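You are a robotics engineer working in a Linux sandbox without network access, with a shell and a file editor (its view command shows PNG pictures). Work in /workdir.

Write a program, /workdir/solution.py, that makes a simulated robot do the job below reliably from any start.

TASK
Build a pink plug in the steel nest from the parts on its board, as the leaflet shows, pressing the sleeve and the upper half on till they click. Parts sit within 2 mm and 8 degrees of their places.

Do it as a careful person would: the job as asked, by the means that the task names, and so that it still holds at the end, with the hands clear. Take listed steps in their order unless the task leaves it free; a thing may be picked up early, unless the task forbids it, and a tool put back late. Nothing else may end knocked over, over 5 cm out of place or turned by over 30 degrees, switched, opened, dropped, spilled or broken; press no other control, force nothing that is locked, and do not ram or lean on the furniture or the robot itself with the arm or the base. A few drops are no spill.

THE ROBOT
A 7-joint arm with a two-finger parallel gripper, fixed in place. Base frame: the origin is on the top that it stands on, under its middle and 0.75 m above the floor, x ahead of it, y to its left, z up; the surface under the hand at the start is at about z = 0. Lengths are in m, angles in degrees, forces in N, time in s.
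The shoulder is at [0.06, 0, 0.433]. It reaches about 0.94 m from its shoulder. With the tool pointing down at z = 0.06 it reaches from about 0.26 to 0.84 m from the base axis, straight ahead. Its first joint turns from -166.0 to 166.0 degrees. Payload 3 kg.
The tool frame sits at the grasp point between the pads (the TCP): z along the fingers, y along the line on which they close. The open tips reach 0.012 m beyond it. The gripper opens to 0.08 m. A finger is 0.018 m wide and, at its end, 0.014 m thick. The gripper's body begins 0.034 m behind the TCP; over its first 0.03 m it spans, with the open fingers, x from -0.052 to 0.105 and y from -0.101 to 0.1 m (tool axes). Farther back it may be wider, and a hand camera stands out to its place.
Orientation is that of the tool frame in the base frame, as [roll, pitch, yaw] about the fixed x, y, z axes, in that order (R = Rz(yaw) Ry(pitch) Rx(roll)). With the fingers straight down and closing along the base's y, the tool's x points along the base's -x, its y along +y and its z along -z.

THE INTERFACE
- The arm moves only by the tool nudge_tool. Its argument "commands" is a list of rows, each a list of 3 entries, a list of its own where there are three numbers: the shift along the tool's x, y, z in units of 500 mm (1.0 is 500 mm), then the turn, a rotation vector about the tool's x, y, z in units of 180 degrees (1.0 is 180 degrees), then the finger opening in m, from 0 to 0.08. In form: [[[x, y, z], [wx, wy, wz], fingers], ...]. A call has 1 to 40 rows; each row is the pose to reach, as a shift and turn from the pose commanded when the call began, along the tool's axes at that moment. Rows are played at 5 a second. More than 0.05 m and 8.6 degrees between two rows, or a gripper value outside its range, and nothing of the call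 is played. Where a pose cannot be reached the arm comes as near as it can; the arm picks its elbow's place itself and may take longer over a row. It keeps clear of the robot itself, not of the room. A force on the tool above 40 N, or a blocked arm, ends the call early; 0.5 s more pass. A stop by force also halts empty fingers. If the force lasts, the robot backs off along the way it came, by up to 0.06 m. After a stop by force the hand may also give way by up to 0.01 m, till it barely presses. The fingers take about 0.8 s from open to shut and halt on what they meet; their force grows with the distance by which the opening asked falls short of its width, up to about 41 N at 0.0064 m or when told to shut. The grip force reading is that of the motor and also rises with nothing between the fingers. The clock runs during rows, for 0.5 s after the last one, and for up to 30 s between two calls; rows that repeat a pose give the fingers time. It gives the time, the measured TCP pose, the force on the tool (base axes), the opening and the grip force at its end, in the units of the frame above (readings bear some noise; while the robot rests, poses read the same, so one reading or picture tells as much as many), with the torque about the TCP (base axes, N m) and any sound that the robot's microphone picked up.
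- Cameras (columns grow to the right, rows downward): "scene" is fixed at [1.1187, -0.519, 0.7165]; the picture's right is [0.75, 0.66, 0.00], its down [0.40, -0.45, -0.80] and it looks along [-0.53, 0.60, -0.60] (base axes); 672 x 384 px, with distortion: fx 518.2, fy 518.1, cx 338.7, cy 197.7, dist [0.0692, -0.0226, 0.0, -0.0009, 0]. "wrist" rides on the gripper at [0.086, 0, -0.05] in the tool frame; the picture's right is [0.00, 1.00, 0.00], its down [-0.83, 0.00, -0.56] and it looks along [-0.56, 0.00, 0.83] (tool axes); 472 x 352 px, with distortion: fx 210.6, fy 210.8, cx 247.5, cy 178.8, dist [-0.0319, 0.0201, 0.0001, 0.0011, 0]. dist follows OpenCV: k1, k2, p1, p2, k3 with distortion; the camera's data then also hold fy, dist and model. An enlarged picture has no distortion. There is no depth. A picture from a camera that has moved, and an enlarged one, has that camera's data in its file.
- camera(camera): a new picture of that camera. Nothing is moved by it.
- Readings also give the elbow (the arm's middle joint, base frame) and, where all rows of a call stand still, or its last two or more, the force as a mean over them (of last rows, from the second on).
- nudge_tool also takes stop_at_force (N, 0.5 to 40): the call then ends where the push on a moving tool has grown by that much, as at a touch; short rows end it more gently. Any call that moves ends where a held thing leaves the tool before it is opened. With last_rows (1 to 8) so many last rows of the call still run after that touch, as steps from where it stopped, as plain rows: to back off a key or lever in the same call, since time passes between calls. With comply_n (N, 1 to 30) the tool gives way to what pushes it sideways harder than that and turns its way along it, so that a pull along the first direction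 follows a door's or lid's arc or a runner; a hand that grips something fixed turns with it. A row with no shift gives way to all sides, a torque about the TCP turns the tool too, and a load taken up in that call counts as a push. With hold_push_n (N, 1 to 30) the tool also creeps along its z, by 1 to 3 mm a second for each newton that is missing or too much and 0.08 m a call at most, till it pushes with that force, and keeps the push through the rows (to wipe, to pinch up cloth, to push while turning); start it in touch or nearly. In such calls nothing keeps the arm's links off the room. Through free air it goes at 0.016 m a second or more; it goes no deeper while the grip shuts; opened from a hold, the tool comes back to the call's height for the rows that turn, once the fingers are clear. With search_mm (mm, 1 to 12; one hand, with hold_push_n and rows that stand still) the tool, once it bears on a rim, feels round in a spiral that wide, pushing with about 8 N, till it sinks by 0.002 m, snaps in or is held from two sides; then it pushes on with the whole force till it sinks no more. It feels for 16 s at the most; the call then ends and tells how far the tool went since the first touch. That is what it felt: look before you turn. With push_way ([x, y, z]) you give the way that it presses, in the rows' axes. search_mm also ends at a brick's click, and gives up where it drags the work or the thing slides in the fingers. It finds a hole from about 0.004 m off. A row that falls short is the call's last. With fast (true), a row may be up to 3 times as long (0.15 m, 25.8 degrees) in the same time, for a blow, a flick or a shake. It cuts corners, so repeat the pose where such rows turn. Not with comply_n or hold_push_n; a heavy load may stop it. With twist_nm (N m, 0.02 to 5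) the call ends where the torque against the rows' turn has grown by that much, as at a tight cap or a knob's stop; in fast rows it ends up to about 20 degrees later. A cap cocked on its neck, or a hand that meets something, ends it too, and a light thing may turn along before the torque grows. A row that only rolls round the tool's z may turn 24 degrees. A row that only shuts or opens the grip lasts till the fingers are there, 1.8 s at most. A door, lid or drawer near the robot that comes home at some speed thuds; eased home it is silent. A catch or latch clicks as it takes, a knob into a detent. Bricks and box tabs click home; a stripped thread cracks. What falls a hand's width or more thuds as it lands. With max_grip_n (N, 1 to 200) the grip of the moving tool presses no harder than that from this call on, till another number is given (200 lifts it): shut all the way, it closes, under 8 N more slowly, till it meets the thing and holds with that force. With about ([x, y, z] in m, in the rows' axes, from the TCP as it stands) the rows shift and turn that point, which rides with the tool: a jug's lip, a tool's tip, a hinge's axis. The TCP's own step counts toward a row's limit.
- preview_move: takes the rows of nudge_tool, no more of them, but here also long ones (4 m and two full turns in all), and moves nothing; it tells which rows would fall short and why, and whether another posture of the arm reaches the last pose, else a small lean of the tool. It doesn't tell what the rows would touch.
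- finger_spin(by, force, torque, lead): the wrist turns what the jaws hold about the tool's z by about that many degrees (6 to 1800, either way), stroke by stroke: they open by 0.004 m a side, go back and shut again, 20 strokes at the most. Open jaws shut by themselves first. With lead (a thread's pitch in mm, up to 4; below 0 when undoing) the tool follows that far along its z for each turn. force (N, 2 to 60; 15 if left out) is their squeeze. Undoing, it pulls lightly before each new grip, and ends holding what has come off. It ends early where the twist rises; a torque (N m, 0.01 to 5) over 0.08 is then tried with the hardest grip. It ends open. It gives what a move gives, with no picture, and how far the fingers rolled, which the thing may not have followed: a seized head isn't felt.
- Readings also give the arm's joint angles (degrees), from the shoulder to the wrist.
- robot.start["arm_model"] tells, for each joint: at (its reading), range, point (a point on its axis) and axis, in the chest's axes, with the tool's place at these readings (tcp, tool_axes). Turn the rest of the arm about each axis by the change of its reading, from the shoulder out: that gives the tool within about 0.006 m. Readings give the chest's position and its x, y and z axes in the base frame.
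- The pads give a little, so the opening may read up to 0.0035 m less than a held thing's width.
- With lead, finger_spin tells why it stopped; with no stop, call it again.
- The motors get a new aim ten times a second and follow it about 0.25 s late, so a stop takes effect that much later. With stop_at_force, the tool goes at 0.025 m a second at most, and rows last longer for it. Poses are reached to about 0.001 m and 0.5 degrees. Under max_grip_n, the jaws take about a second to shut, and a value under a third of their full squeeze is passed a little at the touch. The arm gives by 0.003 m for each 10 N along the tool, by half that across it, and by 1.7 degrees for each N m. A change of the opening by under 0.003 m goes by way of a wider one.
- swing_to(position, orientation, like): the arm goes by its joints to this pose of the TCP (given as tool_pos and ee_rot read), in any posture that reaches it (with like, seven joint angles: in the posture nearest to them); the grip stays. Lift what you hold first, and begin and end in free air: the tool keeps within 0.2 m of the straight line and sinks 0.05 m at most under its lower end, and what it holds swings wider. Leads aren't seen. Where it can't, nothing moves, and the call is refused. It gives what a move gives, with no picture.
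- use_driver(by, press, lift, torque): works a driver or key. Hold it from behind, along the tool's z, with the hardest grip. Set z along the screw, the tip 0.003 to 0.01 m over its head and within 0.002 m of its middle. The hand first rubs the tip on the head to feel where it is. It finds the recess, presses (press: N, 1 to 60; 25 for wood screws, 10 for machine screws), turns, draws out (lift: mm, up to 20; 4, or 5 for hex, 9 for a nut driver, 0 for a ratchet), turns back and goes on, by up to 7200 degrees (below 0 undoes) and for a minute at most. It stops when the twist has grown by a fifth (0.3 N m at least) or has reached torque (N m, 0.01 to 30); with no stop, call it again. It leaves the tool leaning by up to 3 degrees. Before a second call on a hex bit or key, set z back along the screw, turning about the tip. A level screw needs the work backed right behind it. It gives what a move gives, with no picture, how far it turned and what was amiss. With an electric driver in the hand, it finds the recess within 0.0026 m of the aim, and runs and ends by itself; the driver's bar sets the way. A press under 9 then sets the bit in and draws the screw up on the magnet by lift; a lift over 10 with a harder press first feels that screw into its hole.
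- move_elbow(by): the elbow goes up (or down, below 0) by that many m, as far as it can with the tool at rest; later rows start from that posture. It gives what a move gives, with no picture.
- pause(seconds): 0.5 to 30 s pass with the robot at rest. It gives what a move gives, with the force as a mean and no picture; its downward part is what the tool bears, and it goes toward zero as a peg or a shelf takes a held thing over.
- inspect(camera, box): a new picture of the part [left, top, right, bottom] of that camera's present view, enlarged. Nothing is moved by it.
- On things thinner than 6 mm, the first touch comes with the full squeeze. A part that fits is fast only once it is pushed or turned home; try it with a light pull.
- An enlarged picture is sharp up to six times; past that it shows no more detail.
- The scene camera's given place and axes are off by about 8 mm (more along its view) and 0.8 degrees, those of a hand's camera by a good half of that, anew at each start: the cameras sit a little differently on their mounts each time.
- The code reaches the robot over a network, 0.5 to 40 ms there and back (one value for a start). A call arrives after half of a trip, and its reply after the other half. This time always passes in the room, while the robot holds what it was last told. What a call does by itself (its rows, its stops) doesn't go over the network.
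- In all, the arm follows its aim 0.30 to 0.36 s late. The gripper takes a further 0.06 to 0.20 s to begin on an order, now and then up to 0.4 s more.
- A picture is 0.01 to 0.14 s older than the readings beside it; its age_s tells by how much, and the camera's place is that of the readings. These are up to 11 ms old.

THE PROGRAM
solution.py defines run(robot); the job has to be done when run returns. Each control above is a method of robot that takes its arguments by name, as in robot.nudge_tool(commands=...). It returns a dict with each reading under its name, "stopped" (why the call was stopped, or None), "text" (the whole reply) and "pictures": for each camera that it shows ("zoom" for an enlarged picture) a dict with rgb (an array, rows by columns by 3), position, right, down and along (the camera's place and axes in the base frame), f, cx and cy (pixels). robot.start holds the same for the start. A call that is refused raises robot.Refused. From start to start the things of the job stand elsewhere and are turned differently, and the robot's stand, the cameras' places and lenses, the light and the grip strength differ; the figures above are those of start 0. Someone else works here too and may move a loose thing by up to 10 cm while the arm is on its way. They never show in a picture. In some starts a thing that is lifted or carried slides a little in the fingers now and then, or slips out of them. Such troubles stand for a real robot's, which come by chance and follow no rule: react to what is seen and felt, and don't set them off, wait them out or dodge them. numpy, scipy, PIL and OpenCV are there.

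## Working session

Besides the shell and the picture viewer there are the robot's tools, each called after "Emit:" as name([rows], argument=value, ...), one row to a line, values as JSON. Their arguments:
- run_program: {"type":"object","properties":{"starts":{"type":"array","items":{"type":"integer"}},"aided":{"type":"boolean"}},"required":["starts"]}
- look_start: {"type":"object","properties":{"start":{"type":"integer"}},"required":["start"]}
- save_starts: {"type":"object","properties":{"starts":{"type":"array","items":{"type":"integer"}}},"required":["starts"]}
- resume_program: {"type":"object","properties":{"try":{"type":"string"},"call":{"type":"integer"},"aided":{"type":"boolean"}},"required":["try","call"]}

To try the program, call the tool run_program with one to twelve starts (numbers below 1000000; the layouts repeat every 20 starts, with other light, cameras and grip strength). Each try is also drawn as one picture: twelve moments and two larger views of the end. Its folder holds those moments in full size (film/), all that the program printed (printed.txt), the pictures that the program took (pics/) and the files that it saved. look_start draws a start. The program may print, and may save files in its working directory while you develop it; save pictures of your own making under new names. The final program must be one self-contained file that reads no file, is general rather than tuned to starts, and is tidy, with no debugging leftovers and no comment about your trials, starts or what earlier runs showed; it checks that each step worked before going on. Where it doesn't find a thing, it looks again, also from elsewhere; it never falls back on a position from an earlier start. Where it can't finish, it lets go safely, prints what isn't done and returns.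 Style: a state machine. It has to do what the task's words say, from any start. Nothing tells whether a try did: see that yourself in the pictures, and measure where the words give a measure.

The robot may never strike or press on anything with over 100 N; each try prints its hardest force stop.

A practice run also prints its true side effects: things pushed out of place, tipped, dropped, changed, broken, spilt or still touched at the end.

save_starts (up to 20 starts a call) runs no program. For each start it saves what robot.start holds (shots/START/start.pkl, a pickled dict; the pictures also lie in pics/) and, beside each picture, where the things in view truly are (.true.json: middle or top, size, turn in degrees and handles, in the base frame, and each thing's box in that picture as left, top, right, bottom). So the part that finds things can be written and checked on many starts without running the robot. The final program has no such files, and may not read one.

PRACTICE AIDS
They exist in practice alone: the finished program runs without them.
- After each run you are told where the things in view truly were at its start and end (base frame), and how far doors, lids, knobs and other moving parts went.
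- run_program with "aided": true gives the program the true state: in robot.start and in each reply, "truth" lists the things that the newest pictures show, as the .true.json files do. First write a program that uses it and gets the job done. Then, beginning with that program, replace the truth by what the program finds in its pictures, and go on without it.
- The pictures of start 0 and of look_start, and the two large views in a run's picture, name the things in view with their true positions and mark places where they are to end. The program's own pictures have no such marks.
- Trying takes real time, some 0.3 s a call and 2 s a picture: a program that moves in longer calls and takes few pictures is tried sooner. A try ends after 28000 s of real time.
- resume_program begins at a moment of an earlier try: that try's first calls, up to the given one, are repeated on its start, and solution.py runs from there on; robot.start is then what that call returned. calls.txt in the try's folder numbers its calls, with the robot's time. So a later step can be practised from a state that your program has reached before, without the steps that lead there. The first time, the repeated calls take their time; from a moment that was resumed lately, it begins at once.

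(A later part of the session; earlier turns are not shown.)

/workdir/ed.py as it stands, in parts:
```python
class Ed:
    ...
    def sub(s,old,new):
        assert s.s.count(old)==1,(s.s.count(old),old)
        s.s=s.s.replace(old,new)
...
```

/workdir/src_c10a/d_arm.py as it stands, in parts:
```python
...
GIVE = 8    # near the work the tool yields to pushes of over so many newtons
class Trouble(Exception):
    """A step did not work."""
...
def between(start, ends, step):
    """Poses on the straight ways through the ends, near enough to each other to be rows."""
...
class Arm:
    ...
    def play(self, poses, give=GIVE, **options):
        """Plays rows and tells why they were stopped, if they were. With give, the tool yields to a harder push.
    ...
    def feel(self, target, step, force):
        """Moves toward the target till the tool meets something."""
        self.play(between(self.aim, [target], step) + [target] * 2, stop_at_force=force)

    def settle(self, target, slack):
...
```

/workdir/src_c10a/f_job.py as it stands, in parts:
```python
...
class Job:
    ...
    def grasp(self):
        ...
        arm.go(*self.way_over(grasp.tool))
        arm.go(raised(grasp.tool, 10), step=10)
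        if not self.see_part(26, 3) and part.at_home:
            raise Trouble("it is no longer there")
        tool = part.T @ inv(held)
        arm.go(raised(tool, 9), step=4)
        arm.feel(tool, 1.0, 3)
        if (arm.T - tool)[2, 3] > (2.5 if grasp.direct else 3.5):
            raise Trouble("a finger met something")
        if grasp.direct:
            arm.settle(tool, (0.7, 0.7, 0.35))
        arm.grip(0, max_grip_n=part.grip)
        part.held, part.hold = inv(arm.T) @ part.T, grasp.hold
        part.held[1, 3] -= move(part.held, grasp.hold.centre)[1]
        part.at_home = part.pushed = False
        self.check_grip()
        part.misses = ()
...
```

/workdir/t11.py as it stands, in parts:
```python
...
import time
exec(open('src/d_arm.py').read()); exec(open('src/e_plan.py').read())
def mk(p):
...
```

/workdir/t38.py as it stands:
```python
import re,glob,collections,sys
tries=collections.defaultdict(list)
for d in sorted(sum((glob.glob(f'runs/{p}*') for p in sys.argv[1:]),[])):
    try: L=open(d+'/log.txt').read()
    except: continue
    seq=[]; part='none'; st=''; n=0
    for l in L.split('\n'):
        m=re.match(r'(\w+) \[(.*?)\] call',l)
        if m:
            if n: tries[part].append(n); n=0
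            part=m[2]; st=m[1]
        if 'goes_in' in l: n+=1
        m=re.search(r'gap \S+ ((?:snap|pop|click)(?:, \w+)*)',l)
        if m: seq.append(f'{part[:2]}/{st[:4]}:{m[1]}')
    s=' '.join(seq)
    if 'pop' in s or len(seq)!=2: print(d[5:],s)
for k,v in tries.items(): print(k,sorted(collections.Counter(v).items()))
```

```bash
cd /workdir && sed -n 1,60p runs/054_start302/log.txt | cut -c1-200; sed -n 135,165p runs/054_start302/log.txt | cut -c1-200
```

```text
survey [lower half] call 0 t 0 cpu 1 [-40 -10  -1 159   0  31 -40]
    nest? [418.  24.   9.   0.   0.   0.] [416.04  22.34  10.59   0.05  -0.13   0.02] 0.74
    nest? [416.04  22.34  10.59   0.05  -0.13   0.02] [412.29  23.7   10.18   0.11  -0.23  -0.06] 0.89
calibrate [lower half] call 9 t 7.3 cpu 1 [-18 -23  24 162  14  40  -6]
    mount [-3.26  0.32  4.22  0.57  0.06 -0.16] nest [410.86  20.04   8.82   0.12  -0.03   0.16]
approach [lower half] call 18 t 20.3 cpu 3 [-12  27   4 152 -65   2 -32]
      ELBOW [ -7.  18.   4. 160. -26.   2.  23.] [ -7.  18.   4. 160. -26.   2.  23.] [-0.1  0.   0. ]
      SWING [ -7.  18.   4. 160. -26.   2.  23.] [  6.  18.   0. 161.  12.   1.  -6.] [ 0.4 -0.1 -0.3]
    grasp 0.7 axis [1. 0. 0.] 27.3 direct True open 37.3 [-115.    -22.4    23.76    0.     -0.     90.  ]
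    see 1 low [-115.28  -26.4    10.44   -0.04   -0.02    0.02] 0.91
grasp [lower half] call 25 t 32.5 cpu 3 [ 16  36 -20 172 -25 -28 -68]
    grasp 0.7 axis [1. 0. 0.] 27.3 direct True open 37.3 [-115.29  -22.39   24.19   -0.05    0.02   90.02]
    see 2 low [-115.23  -26.39   10.6    -0.08   -0.02   -0.03] 0.89
      call 31 39.2 F [0.1, 0.1, 0.5] z 0.0383 gap 0.0368 None stopped in row 6: the arm was blocked (arm near the robot's 
!! lower half, grasp: a finger met something
recover [lower half] call 31 t 39.2 cpu 4 [ 14  43 -17 168 -23 -32 -70]
approach [lower half] call 33 t 42.0 cpu 4 [ 14  35 -19 172 -24 -28 -70]
    grasp 1.1 axis [1. 0. 0.] 27.3 direct True open 37.3 [-115.23  -22.37   24.36   -0.04   -0.08  -90.03]
    see 3 low [-115.06  -26.12   10.32    0.04   -0.01    0.03] 0.87
grasp [lower half] call 36 t 49.5 cpu 4 [-26  39  30 170  38 -31  54]
    grasp 1.1 axis [1. 0. 0.] 27.3 direct True open 37.3 [-115.06  -22.13   24.08    0.04    0.02  -89.97]
    see 4 low [-115.11  -26.13   10.22    0.09   -0.01    0.01] 0.85
    settle 1 [-0.45 -0.16 -0.19]
      SHORT call 44 row 1 (row 1: joint 6 at its end (1 is at the shoulder); short by 0.0 m and 0.0 degrees) [0.2949, -0.0028, 0.0328] [-22.1, 46.0, 23.1, 166.7, 29.8, -33.9, 58.8]
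      SHORT call 45 row 1 (row 1: joint 6 at its end (1 is at the shoulder); short by 0.004 m and 0.0 degrees) [0.2949, -0.0028, 0.0328] [-22.1, 46.0, 23.1, 166.7, 29.8, -33.9, 58.8]
      SHORT call 46 row 1 (row 1: joint 6 at its end (1 is at the shoulder); short by 0.004 m and 0.0 degrees) [0.2949, -0.0028, 0.0328] [-22.1, 46.0, 23.1, 166.7, 29.8, -33.9, 58.8]
      SHORT call 47 row 1 (row 1: joint 6 at its end (1 is at the shoulder); short by 0.004 m and 0.0 degrees) [0.2949, -0.0028, 0.0328] [-22.1, 46.0, 23.1, 166.7, 29.8, -33.9, 58.8]
      ELBOW [-21.  36.  24. 171.  30. -28.  62.] [-16.  35.  18. 172.  22. -27.  69.] [ 0.   0.1 -0.1]
carry [lower half] call 50 t 67.4 cpu 5 [-16  35  18 172  22 -27  69]
    held 5 [-0.04 -0.15  0.28 -0.18 -0.    0.12] 0.88 bite 2.49 gap 27.4 vs seat 
    see 6 nest [ 0.18 -0.27 -0.39  0.08  0.03  0.39] 0.82
align [lower half] call 54 t 70.1 cpu 6 [  2  31   8 155  32  -7  68]
    held 7 [-0.01 -0.01 -0.02 -0.03 -0.04  0.03] 0.87 bite 2.45 gap 27.4 vs seat [-0.31  0.72 16.71 -0.07 -0.14 -0.11]
    see 8 nest [ 0.28 -0.3  -0.43  0.08  0.03  0.42] 0.79
    settle 2 [-0.29 -0.24 -0.15]
    held 9 [-0.   -0.01 -0.01  0.02  0.02 -0.  ] 0.87 bite 2.45 gap 27.4 vs seat [-0.51  0.32 17.33  0.28  0.22 -0.14]
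    see 10 nest [ 0.24 -0.19 -0.46  0.08  0.03  0.47] 0.8
    settle 2 [-0.02 -0.   -0.18]
    held 11 [-0.    0.02  0.01  0.01 -0.01  0.  ] 0.88 bite 2.46 gap 27.4 vs seat [-0.11 -0.12 17.11  0.06 -0.03  0.17]
    see 12 nest [ 0.14 -0.32 -0.49  0.08  0.03  0.47] 0.8
insert [lower half] call 62 t 78.0 cpu 7 [  2  32   8 155  31  -7  67]
      call 63 85.2 F [0.5, 0.2, 0.0] z 0.0448 gap 0.0274 None stopped in row 32: the force on the tool changed by as much 
      call 64 86.5 F [-0.85, 0.09, 3.19] z 0.0447 gap 0.0274 None 
    goes_in True h 0.66 pred 0.0 0.0 [-0.07 -0.02  0.66 -0.07 -0.07  0.09] [-0.85  0.09  3.19] 0
    let go at [ 0.1  -1.89 22.17  0.01 -0.04  0.56] vs seat [-0.07 -0.02  0.66 -0.07 -0.07  0.09] [-0.85  0.09  3.19] 0
      ELBOW [  2.  31.   8. 155.  32.  -7.  67.] [  2.  31.   8. 155.  32.  -7.  67.] [ 0.   0.  -0.1]
check [lower half] call 68 t 91.8 cpu 7 [  2  31   8 155  32  -7  67]
    see 13 nest [-0.01  0.11  0.01  0.05  0.01  0.03] 0.82
    see 14 low [ 0.31 -1.77 22.02  0.19 -0.16  0.58] 0.84
    see 15 nest [-0.04  0.23 -0.02  0.02  0.03  0.02] 0.83
    see 16 low [ 0.27 -1.73 21.98  0.02  0.03  0.53] 0.83
    follow [ 0.3  -1.96 22.   -0.    0.    0.52]
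review [first pin] call 70 t 91.8 cpu 8 [  2  31   8 155  32  -7  67]
    see 17 nest [-0.06 -0.04  0.06 -0.06  0.01  0.02] 0.91
    see 18 low [ 0.2  -1.89 21.99 -0.18  0.19  0.31] 0.82
approach [first pin] call 73 t 96.6 cpu 8 [  4  31  -3 157 -10  -8  11]
    grasp 0.2 axis [0. 1. 0.] 29.0 direct True open 39.0 [ 96.   -34.7   26.77   0.    -0.     0.  ]
    see 19 pin [ 96.07 -34.71   9.93   0.     0.01   0.23] 0.92
grasp [first pin] call 76 t 99.3 cpu 8 [ -6  35   2 141 -11   4   6]
    grasp 0.2 axis [0. 1. 0.] 29.0 direct True open 39.0 [ 96.07 -34.51  26.7    0.     0.01   0.23]
check [sleeve] call 160 t 195.2 cpu 13 [  0  31  -3 156 -10  -6   6]
    see 53 low [ 0.48 -1.18 21.87 -0.03  0.01 -0.09] 0.77
    see 54 slv [  0.54 -30.34  29.88  -0.02   0.25  -0.  ] 0.91
    see 55 nest [-0.22 -0.06  0.1   0.02  0.03  0.11] 0.86
    see 56 low [ 0.14 -1.3  22.1   0.02  0.03  0.12] 0.79
    follow [ 0.35 -1.23 22.   -0.   -0.    0.01]
approach [upper half] call 162 t 195.2 cpu 14 [  0  31  -3 156 -10  -6   6]
    grasp 0.6 axis [1. 0. 0.] 27.3 direct True open 37.3 [-115.     42.4    23.76   -0.     -0.     90.  ]
    see 57 up [-114.89   38.32   18.38    0.04  180.      0.06] 0.78
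grasp [upper half] call 165 t 200.9 cpu 14 [ 36  37 -26 170 -34 -28 -45]
    grasp 0.6 axis [1. 0. 0.] 27.3 direct True open 37.3 [-114.89   42.31   24.22    0.03   -0.03   89.97]
    see 58 up [-115.08   38.26   18.26   -0.07 -179.99   -0.01] 0.74
      call 171 207.3 F [-1.5, -0.3, -0.5] z 0.0387 gap 0.0369 None stopped in row 5: the arm was blocked (arm near the robot's 
!! upper half, grasp: a finger met something
recover [upper half] call 171 t 207.3 cpu 15 [ 31  42 -20 167 -28 -30 -50]
      ELBOW [ 31.  35. -22. 170. -29. -26. -50.] [ 24.  34. -13. 171. -18. -25. -60.] [ 0.3  0.3 -0.1]
approach [upper half] call 174 t 211.2 cpu 15 [ 24  34 -13 171 -18 -25 -60]
    grasp 1.2 axis [1. 0. 0.] 27.3 direct True open 37.3 [-115.08   42.26   24.1    -0.      0.02  -90.04]
    see 59 up [-114.77   38.81   18.38    0.16 -179.97    0.15] 0.88
grasp [upper half] call 177 t 218.8 cpu 15 [-14  40  34 168  46 -31  62]
    grasp 1.2 axis [1. 0. 0.] 27.3 direct True open 37.3 [-114.78   42.81   24.21   -0.1    -0.05  -89.9 ]
    see 60 up [-114.93   38.7    18.02    0.13 -179.98    0.21] 0.86
    settle 1 [-0.09  0.42 -0.1 ]
      ELBOW [ -9.  38.  30. 169.  39. -28.  69.] [ 11.  33.   5. 172.   7. -25.  99.] [-0.2  0.2  0. ]
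carry [upper half] call 188 t 234.2 cpu 15 [ 11  33   5 172   7 -25  99]
    held 61 [ 0.03 -0.21 -0.07  0.32 -0.15 -0.17] 0.72 bite 2.46 gap 27.2 vs seat 
    see 62 nest [ 0.04 -0.08 -0.29  0.08  0.04  0.42] 0.84
align [upper half] call 192 t 236.8 cpu 16 [  2  31   2 157   2  -8  92]
    held 63 [ 0.    0.01  0.03  0.12 -0.04 -0.03] 0.7 bite 2.41 gap 27.2 vs seat [-0.35 -0.08 -8.   -0.06 -0.17 -0.09]
    see 64 nest [ 0.39 -0.33 -0.3   0.08  0.04  0.37] 0.84
insert [upper half] call 194 t 238.3 cpu 16 [  2  32   2 156   2  -8  91]
```

```bash
cd /workdir && sed -n 25,36p runs/054_start302/calls.txt | cut -c1-400
```

```text
25 32.5 s inspect
26 32.9 s preview_move
27 34.4 s nudge_tool
28 35.9 s nudge_tool
29 35.9 s inspect
30 37.5 s nudge_tool
31 39.2 s nudge_tool
32 40.7 s nudge_tool
33 42.0 s nudge_tool
34 42.2 s preview_move
35 49.5 s nudge_tool
36 49.5 s inspect
```

```bash
cd /workdir && cp -r src src_c11a && python3 - <<'E'
from ed import Ed
with Ed('src/d_arm.py') as e:
    e.sub('''        """Moves toward the target till the tool meets something."""
        self.play(between(self.aim, [target], step) + [target] * 2, stop_at_force=force)
''','''        """Moves toward the target till the tool meets something. Near its own body the arm goes on without give."""
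        for give in (GIVE, 0):
            stopped = self.play(between(self.aim, [target], step) + [target] * 2, give, stop_at_force=force)
            if "robot's body" not in stopped:
                break
''')
with Ed('src/f_job.py') as e:
    e.sub('raise Trouble("a finger met something")','raise Trouble("the fingers do not get down to it")')
E
./build.sh a_geom b_models c_fit d_arm e_plan f_job z_debug && awk 'length>120' src/d_arm.py src/f_job.py | wc -l
```

```text
0
```

Emit:
run_program(starts=[302,322,342,362,323,330])

```text
start 302: the program ran to its end; ended at 222 s after 175 calls; force stops 0; side effects: none; picture: runs/055_start302/film.png
truly, at the start (base frame, m): lower plug half middle [0.295, -0.006, 0.023], turned 0.0 degrees; terminal pin middle [0.506, -0.014, 0.024], turned 0.0 degrees; terminal pin middle [0.548, -0.014, 0.024], turned 0.0 degrees; cord sleeve middle [0.525, 0.055, 0.024], turned 0.0 degrees; upper plug half middle [0.295, 0.059, 0.023], turned 0.0 degrees; steel plug nest middle [0.41, 0.02, 0.027], turned 0.0 degrees; plug work board middle [0.41, 0.02, 0.011], turned 0.0 degrees
truly, at the end (base frame, m): lower plug half middle [0.41, 0.018, 0.035], turned 0.0 degrees; terminal pin middle [0.417, 0.041, 0.038], turned 0.0 degrees; terminal pin middle [0.404, 0.041, 0.038], turned 1.0 degrees; cord sleeve middle [0.41, -0.011, 0.039], turned -1.0 degrees; upper plug half middle [0.41, 0.018, 0.043], turned 0.0 degrees; steel plug nest middle [0.41, 0.02, 0.027], turned 0.0 degrees; plug work board middle [0.41, 0.02, 0.011], turned 0.0 degrees; plug pin middle [0.434, 0.336, 0.002], turned -122.0 degrees; plug pin middle [0.418, 0.346, 0.002], turned 81.0 degrees; yellow screwdriver middle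 [0.345, 0.354, 0.008], turned 4.0 degrees; socket box middle [0.592, 0.35, 0.019], turned 28.0 degrees; plug leaflet middle [0.81, 0.021, 0.133], turned 1.0 degrees; plug cover middle [0.494, 0.399, 0.004], turned 150.0 degrees; pink plug body middle [0.472, 0.422, 0.004], turned -22.0 degrees
truly, parts that move: carton lock tab turns from 0 (shut) to 120 (open) degrees: 165 at the start, 165 to 165 on the way, 165 at the end; wide carton flap turns from 0 (shut) to 120 (open) degrees: 214 at the start, 214 to 214 on the way, 214 at the end

start 322: the program ran to its end; ended at 209 s after 174 calls; force stops 0; side effects: none; picture: runs/055_start322/film.png
truly, at the start (base frame, m): lower plug half middle [0.295, -0.006, 0.023], turned 0.0 degrees; terminal pin middle [0.506, -0.014, 0.024], turned 0.0 degrees; terminal pin middle [0.548, -0.014, 0.024], turned 0.0 degrees; cord sleeve middle [0.525, 0.055, 0.024], turned 0.0 degrees; upper plug half middle [0.295, 0.059, 0.023], turned 0.0 degrees; steel plug nest middle [0.41, 0.02, 0.027], turned 0.0 degrees; plug work board middle [0.41, 0.02, 0.011], turned 0.0 degrees; stripped lead end middle [0.404, 0.307, 0.003], turned 15.0 degrees; plug pin middle [0.434, 0.336, 0.002], turned -122.0 degrees; plug leaflet middle [0.804, 0.021, 0.133], turned 1.0 degrees; plug pin middle [0.418, 0.346, 0.002], turned 81.0 degrees
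truly, at the end (base frame, m): lower plug half middle [0.41, 0.019, 0.035], turned 0.0 degrees; terminal pin middle [0.417, 0.042, 0.038], turned 0.0 degrees; terminal pin middle [0.404, 0.042, 0.038], turned 0.0 degrees; cord sleeve middle [0.41, -0.01, 0.039], turned 0.0 degrees; upper plug half middle [0.41, 0.019, 0.043], turned 0.0 degrees; steel plug nest middle [0.41, 0.02, 0.027], turned 0.0 degrees; plug work board middle [0.41, 0.02, 0.011], turned 0.0 degrees; plug pin middle [0.434, 0.336, 0.002], turned -122.0 degrees; plug pin middle [0.418, 0.346, 0.002], turned 81.0 degrees; yellow screwdriver middle [0.345, 0.354, 0.008], turned 4.0 degrees; socket box middle [0.592, 0.35, 0.019], turned 28.0 degrees; plug leaflet middle [0.81, 0.021, 0.133], turned 1.0 degrees; plug cover middle [0.494, 0.399, 0.004], turned 150.0 degrees; pink plug body middle [0.472, 0.422, 0.004], turned -22.0 degrees
truly, parts that move: carton lock tab turns from 0 (shut) to 120 (open) degrees: 165 at the start, 165 to 165 on the way, 165 at the end; wide carton flap turns from 0 (shut) to 120 (open) degrees: 214 at the start, 214 to 214 on the way, 214 at the end

start 342: the program ran to its end; ended at 239 s after 186 calls; force stops 0; side effects: none; picture: runs/055_start342/film.png
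truly, at the start (base frame, m): lower plug half middle [0.295, -0.006, 0.023], turned 0.0 degrees; terminal pin middle [0.506, -0.014, 0.024], turned 0.0 degrees; terminal pin middle [0.548, -0.014, 0.024], turned 0.0 degrees; cord sleeve middle [0.525, 0.055, 0.024], turned 0.0 degrees; upper plug half middle [0.295, 0.059, 0.023], turned 0.0 degrees
truly, at the end (base frame, m): lower plug half middle [0.411, 0.019, 0.035], turned 0.0 degrees; terminal pin middle [0.417, 0.042, 0.038], turned 0.0 degrees; terminal pin middle [0.404, 0.041, 0.038], turned -1.0 degrees; cord sleeve middle [0.41, -0.01, 0.039], turned -1.0 degrees; upper plug half middle [0.411, 0.019, 0.043], turned 0.0 degrees; steel plug nest middle [0.41, 0.02, 0.027], turned 0.0 degrees; plug work board middle [0.41, 0.02, 0.011], turned 0.0 degrees; plug pin middle [0.434, 0.336, 0.002], turned -122.0 degrees; plug pin middle [0.418, 0.346, 0.002], turned 81.0 degrees; yellow screwdriver middle [0.345, 0.354, 0.008], turned 4.0 degrees; socket box middle [0.592, 0.35, 0.019], turned 28.0 degrees; plug leaflet middle [0.81, 0.021, 0.133], turned 1.0 degrees; plug cover middle [0.494, 0.399, 0.004], turned 150.0 degrees; pink plug body middle [0.472, 0.422, 0.004], turned -22.0 degrees

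start 362: the program ran to its end; ended at 262 s after 207 calls; force stops 0; side effects: none; picture: runs/055_start362/film.png
truly, at the start (base frame, m): lower plug half middle [0.295, -0.006, 0.023], turned 0.0 degrees; terminal pin middle [0.506, -0.014, 0.024], turned 0.0 degrees; terminal pin middle [0.548, -0.014, 0.024], turned 0.0 degrees; cord sleeve middle [0.525, 0.055, 0.024], turned 0.0 degrees; upper plug half middle [0.295, 0.059, 0.023], turned 0.0 degrees; steel plug nest middle [0.41, 0.02, 0.027], turned 0.0 degrees; plug work board middle [0.41, 0.02, 0.011], turned 0.0 degrees
truly, at the end (base frame, m): lower plug half middle [0.411, 0.019, 0.035], turned 0.0 degrees; terminal pin middle [0.417, 0.041, 0.038], turned 1.0 degrees; terminal pin middle [0.404, 0.041, 0.038], turned 0.0 degrees; cord sleeve middle [0.411, -0.01, 0.039], turned 0.0 degrees; upper plug half middle [0.411, 0.019, 0.043], turned 0.0 degrees; steel plug nest middle [0.41, 0.02, 0.027], turned 0.0 degrees; plug work board middle [0.41, 0.02, 0.011], turned 0.0 degrees; plug pin middle [0.434, 0.336, 0.002], turned -122.0 degrees; plug pin middle [0.418, 0.346, 0.002], turned 81.0 degrees; yellow screwdriver middle [0.345, 0.354, 0.008], turned 4.0 degrees; socket box middle [0.592, 0.35, 0.019], turned 28.0 degrees; plug leaflet middle [0.81, 0.021, 0.133], turned 1.0 degrees; plug cover middle [0.494, 0.399, 0.004], turned 150.0 degrees; pink plug body middle [0.472, 0.422, 0.004], turned -22.0 degrees
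truly, parts that move: carton lock tab turns from 0 (shut) to 120 (open) degrees: 165 at the start, 165 to 165 on the way, 165 at the end; wide carton flap turns from 0 (shut) to 120 (open) degrees: 214 at the start, 214 to 214 on the way, 214 at the end

start 323: the program ran to its end; ended at 207 s after 166 calls; force stops 0; side effects: none; picture: runs/055_start323/film.png
truly, at the start (base frame, m): lower plug half middle [0.239, -0.178, 0.023], turned -45.0 degrees; terminal pin middle [0.383, -0.333, 0.024], turned -45.0 degrees; terminal pin middle [0.413, -0.362, 0.024], turned -45.0 degrees; cord sleeve middle [0.445, -0.297, 0.024], turned -45.0 degrees; upper plug half middle [0.285, -0.132, 0.023], turned -45.0 degrees; steel plug nest middle [0.34, -0.24, 0.027], turned -45.0 degrees; plug work board middle [0.34, -0.24, 0.011], turned -45.0 degrees; plug leaflet middle [0.662, -0.471, 0.133], turned -42.0 degrees
truly, at the end (base frame, m): lower plug half middle [0.338, -0.242, 0.035], turned -45.0 degrees; terminal pin middle [0.359, -0.23, 0.038], turned -45.0 degrees; terminal pin middle [0.35, -0.221, 0.038], turned -45.0 degrees; cord sleeve middle [0.318, -0.262, 0.039], turned -45.0 degrees; upper plug half middle [0.338, -0.242, 0.043], turned -45.0 degrees; steel plug nest middle [0.34, -0.241, 0.027], turned -45.0 degrees; plug work board middle [0.34, -0.24, 0.011], turned -45.0 degrees; plug pin middle [0.58, -0.034, 0.002], turned -167.0 degrees; plug pin middle [0.575, -0.015, 0.002], turned 36.0 degrees; yellow screwdriver middle [0.53, 0.042, 0.008], turned -41.0 degrees; socket box middle [0.702, -0.135, 0.019], turned -16.0 degrees; plug leaflet middle [0.662, -0.471, 0.133], turned -42.0 degrees; plug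 cover middle [0.667, -0.031, 0.004], turned 105.0 degrees; pink plug body middle [0.668, 0.0, 0.004], turned -67.0 degrees
truly, parts that move: carton lock tab turns from 0 (shut) to 120 (open) degrees: 165 at the start, 165 to 165 on the way, 165 at the end; wide carton flap turns from 0 (shut) to 120 (open) degrees: 214 at the start, 214 to 214 on the way, 214 at the end

start 330: the program ran to its end; ended at 212 s after 173 calls; force stops 0; side effects: none; picture: runs/055_start330/film.png
truly, at the start (base frame, m): lower plug half middle [0.239, -0.178, 0.023], turned -45.0 degrees; terminal pin middle [0.383, -0.333, 0.024], turned -45.0 degrees; terminal pin middle [0.413, -0.362, 0.024], turned -45.0 degrees; cord sleeve middle [0.445, -0.297, 0.024], turned -45.0 degrees; upper plug half middle [0.285, -0.132, 0.023], turned -45.0 degrees; steel plug nest middle [0.34, -0.24, 0.027], turned -45.0 degrees; plug work board middle [0.34, -0.24, 0.011], turned -45.0 degrees; plug pin middle [0.58, -0.034, 0.002], turned -167.0 degrees; plug pin middle [0.575, -0.015, 0.002], turned 36.0 degrees; socket box middle [0.702, -0.135, 0.019], turned -16.0 degrees; yellow screwdriver middle [0.53, 0.042, 0.008], turned -41.0 degrees; plug cover middle [0.667, -0.031, 0.004], turned 105.0 degrees; pink plug body middle [0.668, 0.0, 0.004], turned -67.0 degrees; plug leaflet middle [0.703, -0.436, 0.133], turned -42.0 degrees; carton lock tab middle [0.532, 0.208, 0.053], turned to 165.0 degrees (shut 0.0, open 120.0)
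truly, at the end (base frame, m): lower plug half middle [0.339, -0.242, 0.035], turned -45.0 degrees; terminal pin middle [0.359, -0.231, 0.038], turned -44.0 degrees; terminal pin middle [0.35, -0.222, 0.038], turned -45.0 degrees; cord sleeve middle [0.318, -0.263, 0.039], turned -45.0 degrees; upper plug half middle [0.339, -0.242, 0.043], turned -45.0 degrees; steel plug nest middle [0.34, -0.241, 0.027], turned -45.0 degrees; plug work board middle [0.34, -0.24, 0.011], turned -45.0 degrees; plug pin middle [0.58, -0.034, 0.002], turned -167.0 degrees; plug pin middle [0.575, -0.015, 0.002], turned 36.0 degrees; yellow screwdriver middle [0.53, 0.042, 0.008], turned -41.0 degrees; socket box middle [0.702, -0.135, 0.019], turned -16.0 degrees; plug cover middle [0.667, -0.031, 0.004], turned 105.0 degrees; plug leaflet middle [0.703, -0.436, 0.133], turned -42.0 degrees; pink plug body middle [0.668, 0.0, 0.004], turned -67.0 degrees
truly, parts that move: carton lock tab turns from 0 (shut) to 120 (open) degrees: 165 at the start, 165 to 165 on the way, 165 at the end; wide carton flap turns from 0 (shut) to 120 (open) degrees: 214 at the start, 214 to 214 on the way, 214 at the end
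```

```bash
cd /workdir; for d in runs/055_*; do echo $d; grep -E "!!|blocked|SHORT|pop" $d/log.txt | cut -c1-190 | head -12; done; python3 t38.py 055
```

```text
runs/055_start302
      call 31 39.4 F [-0.8, -0.4, -0.4] z 0.041 gap 0.0368 None stopped in row 3: the arm was blocked (arm near the robot's 
runs/055_start322
runs/055_start323
runs/055_start330
runs/055_start342
      call 28 36.2 F [-0.1, -0.3, -0.1] z 0.0548 gap 0.0365 None stopped in row 4: the arm was blocked (arm near the robot's 
runs/055_start362
lower half [(1, 6)]
first pin [(1, 6)]
second pin [(1, 6)]
sleeve [(1, 6)]
upper half [(1, 5), (2, 1)]
```

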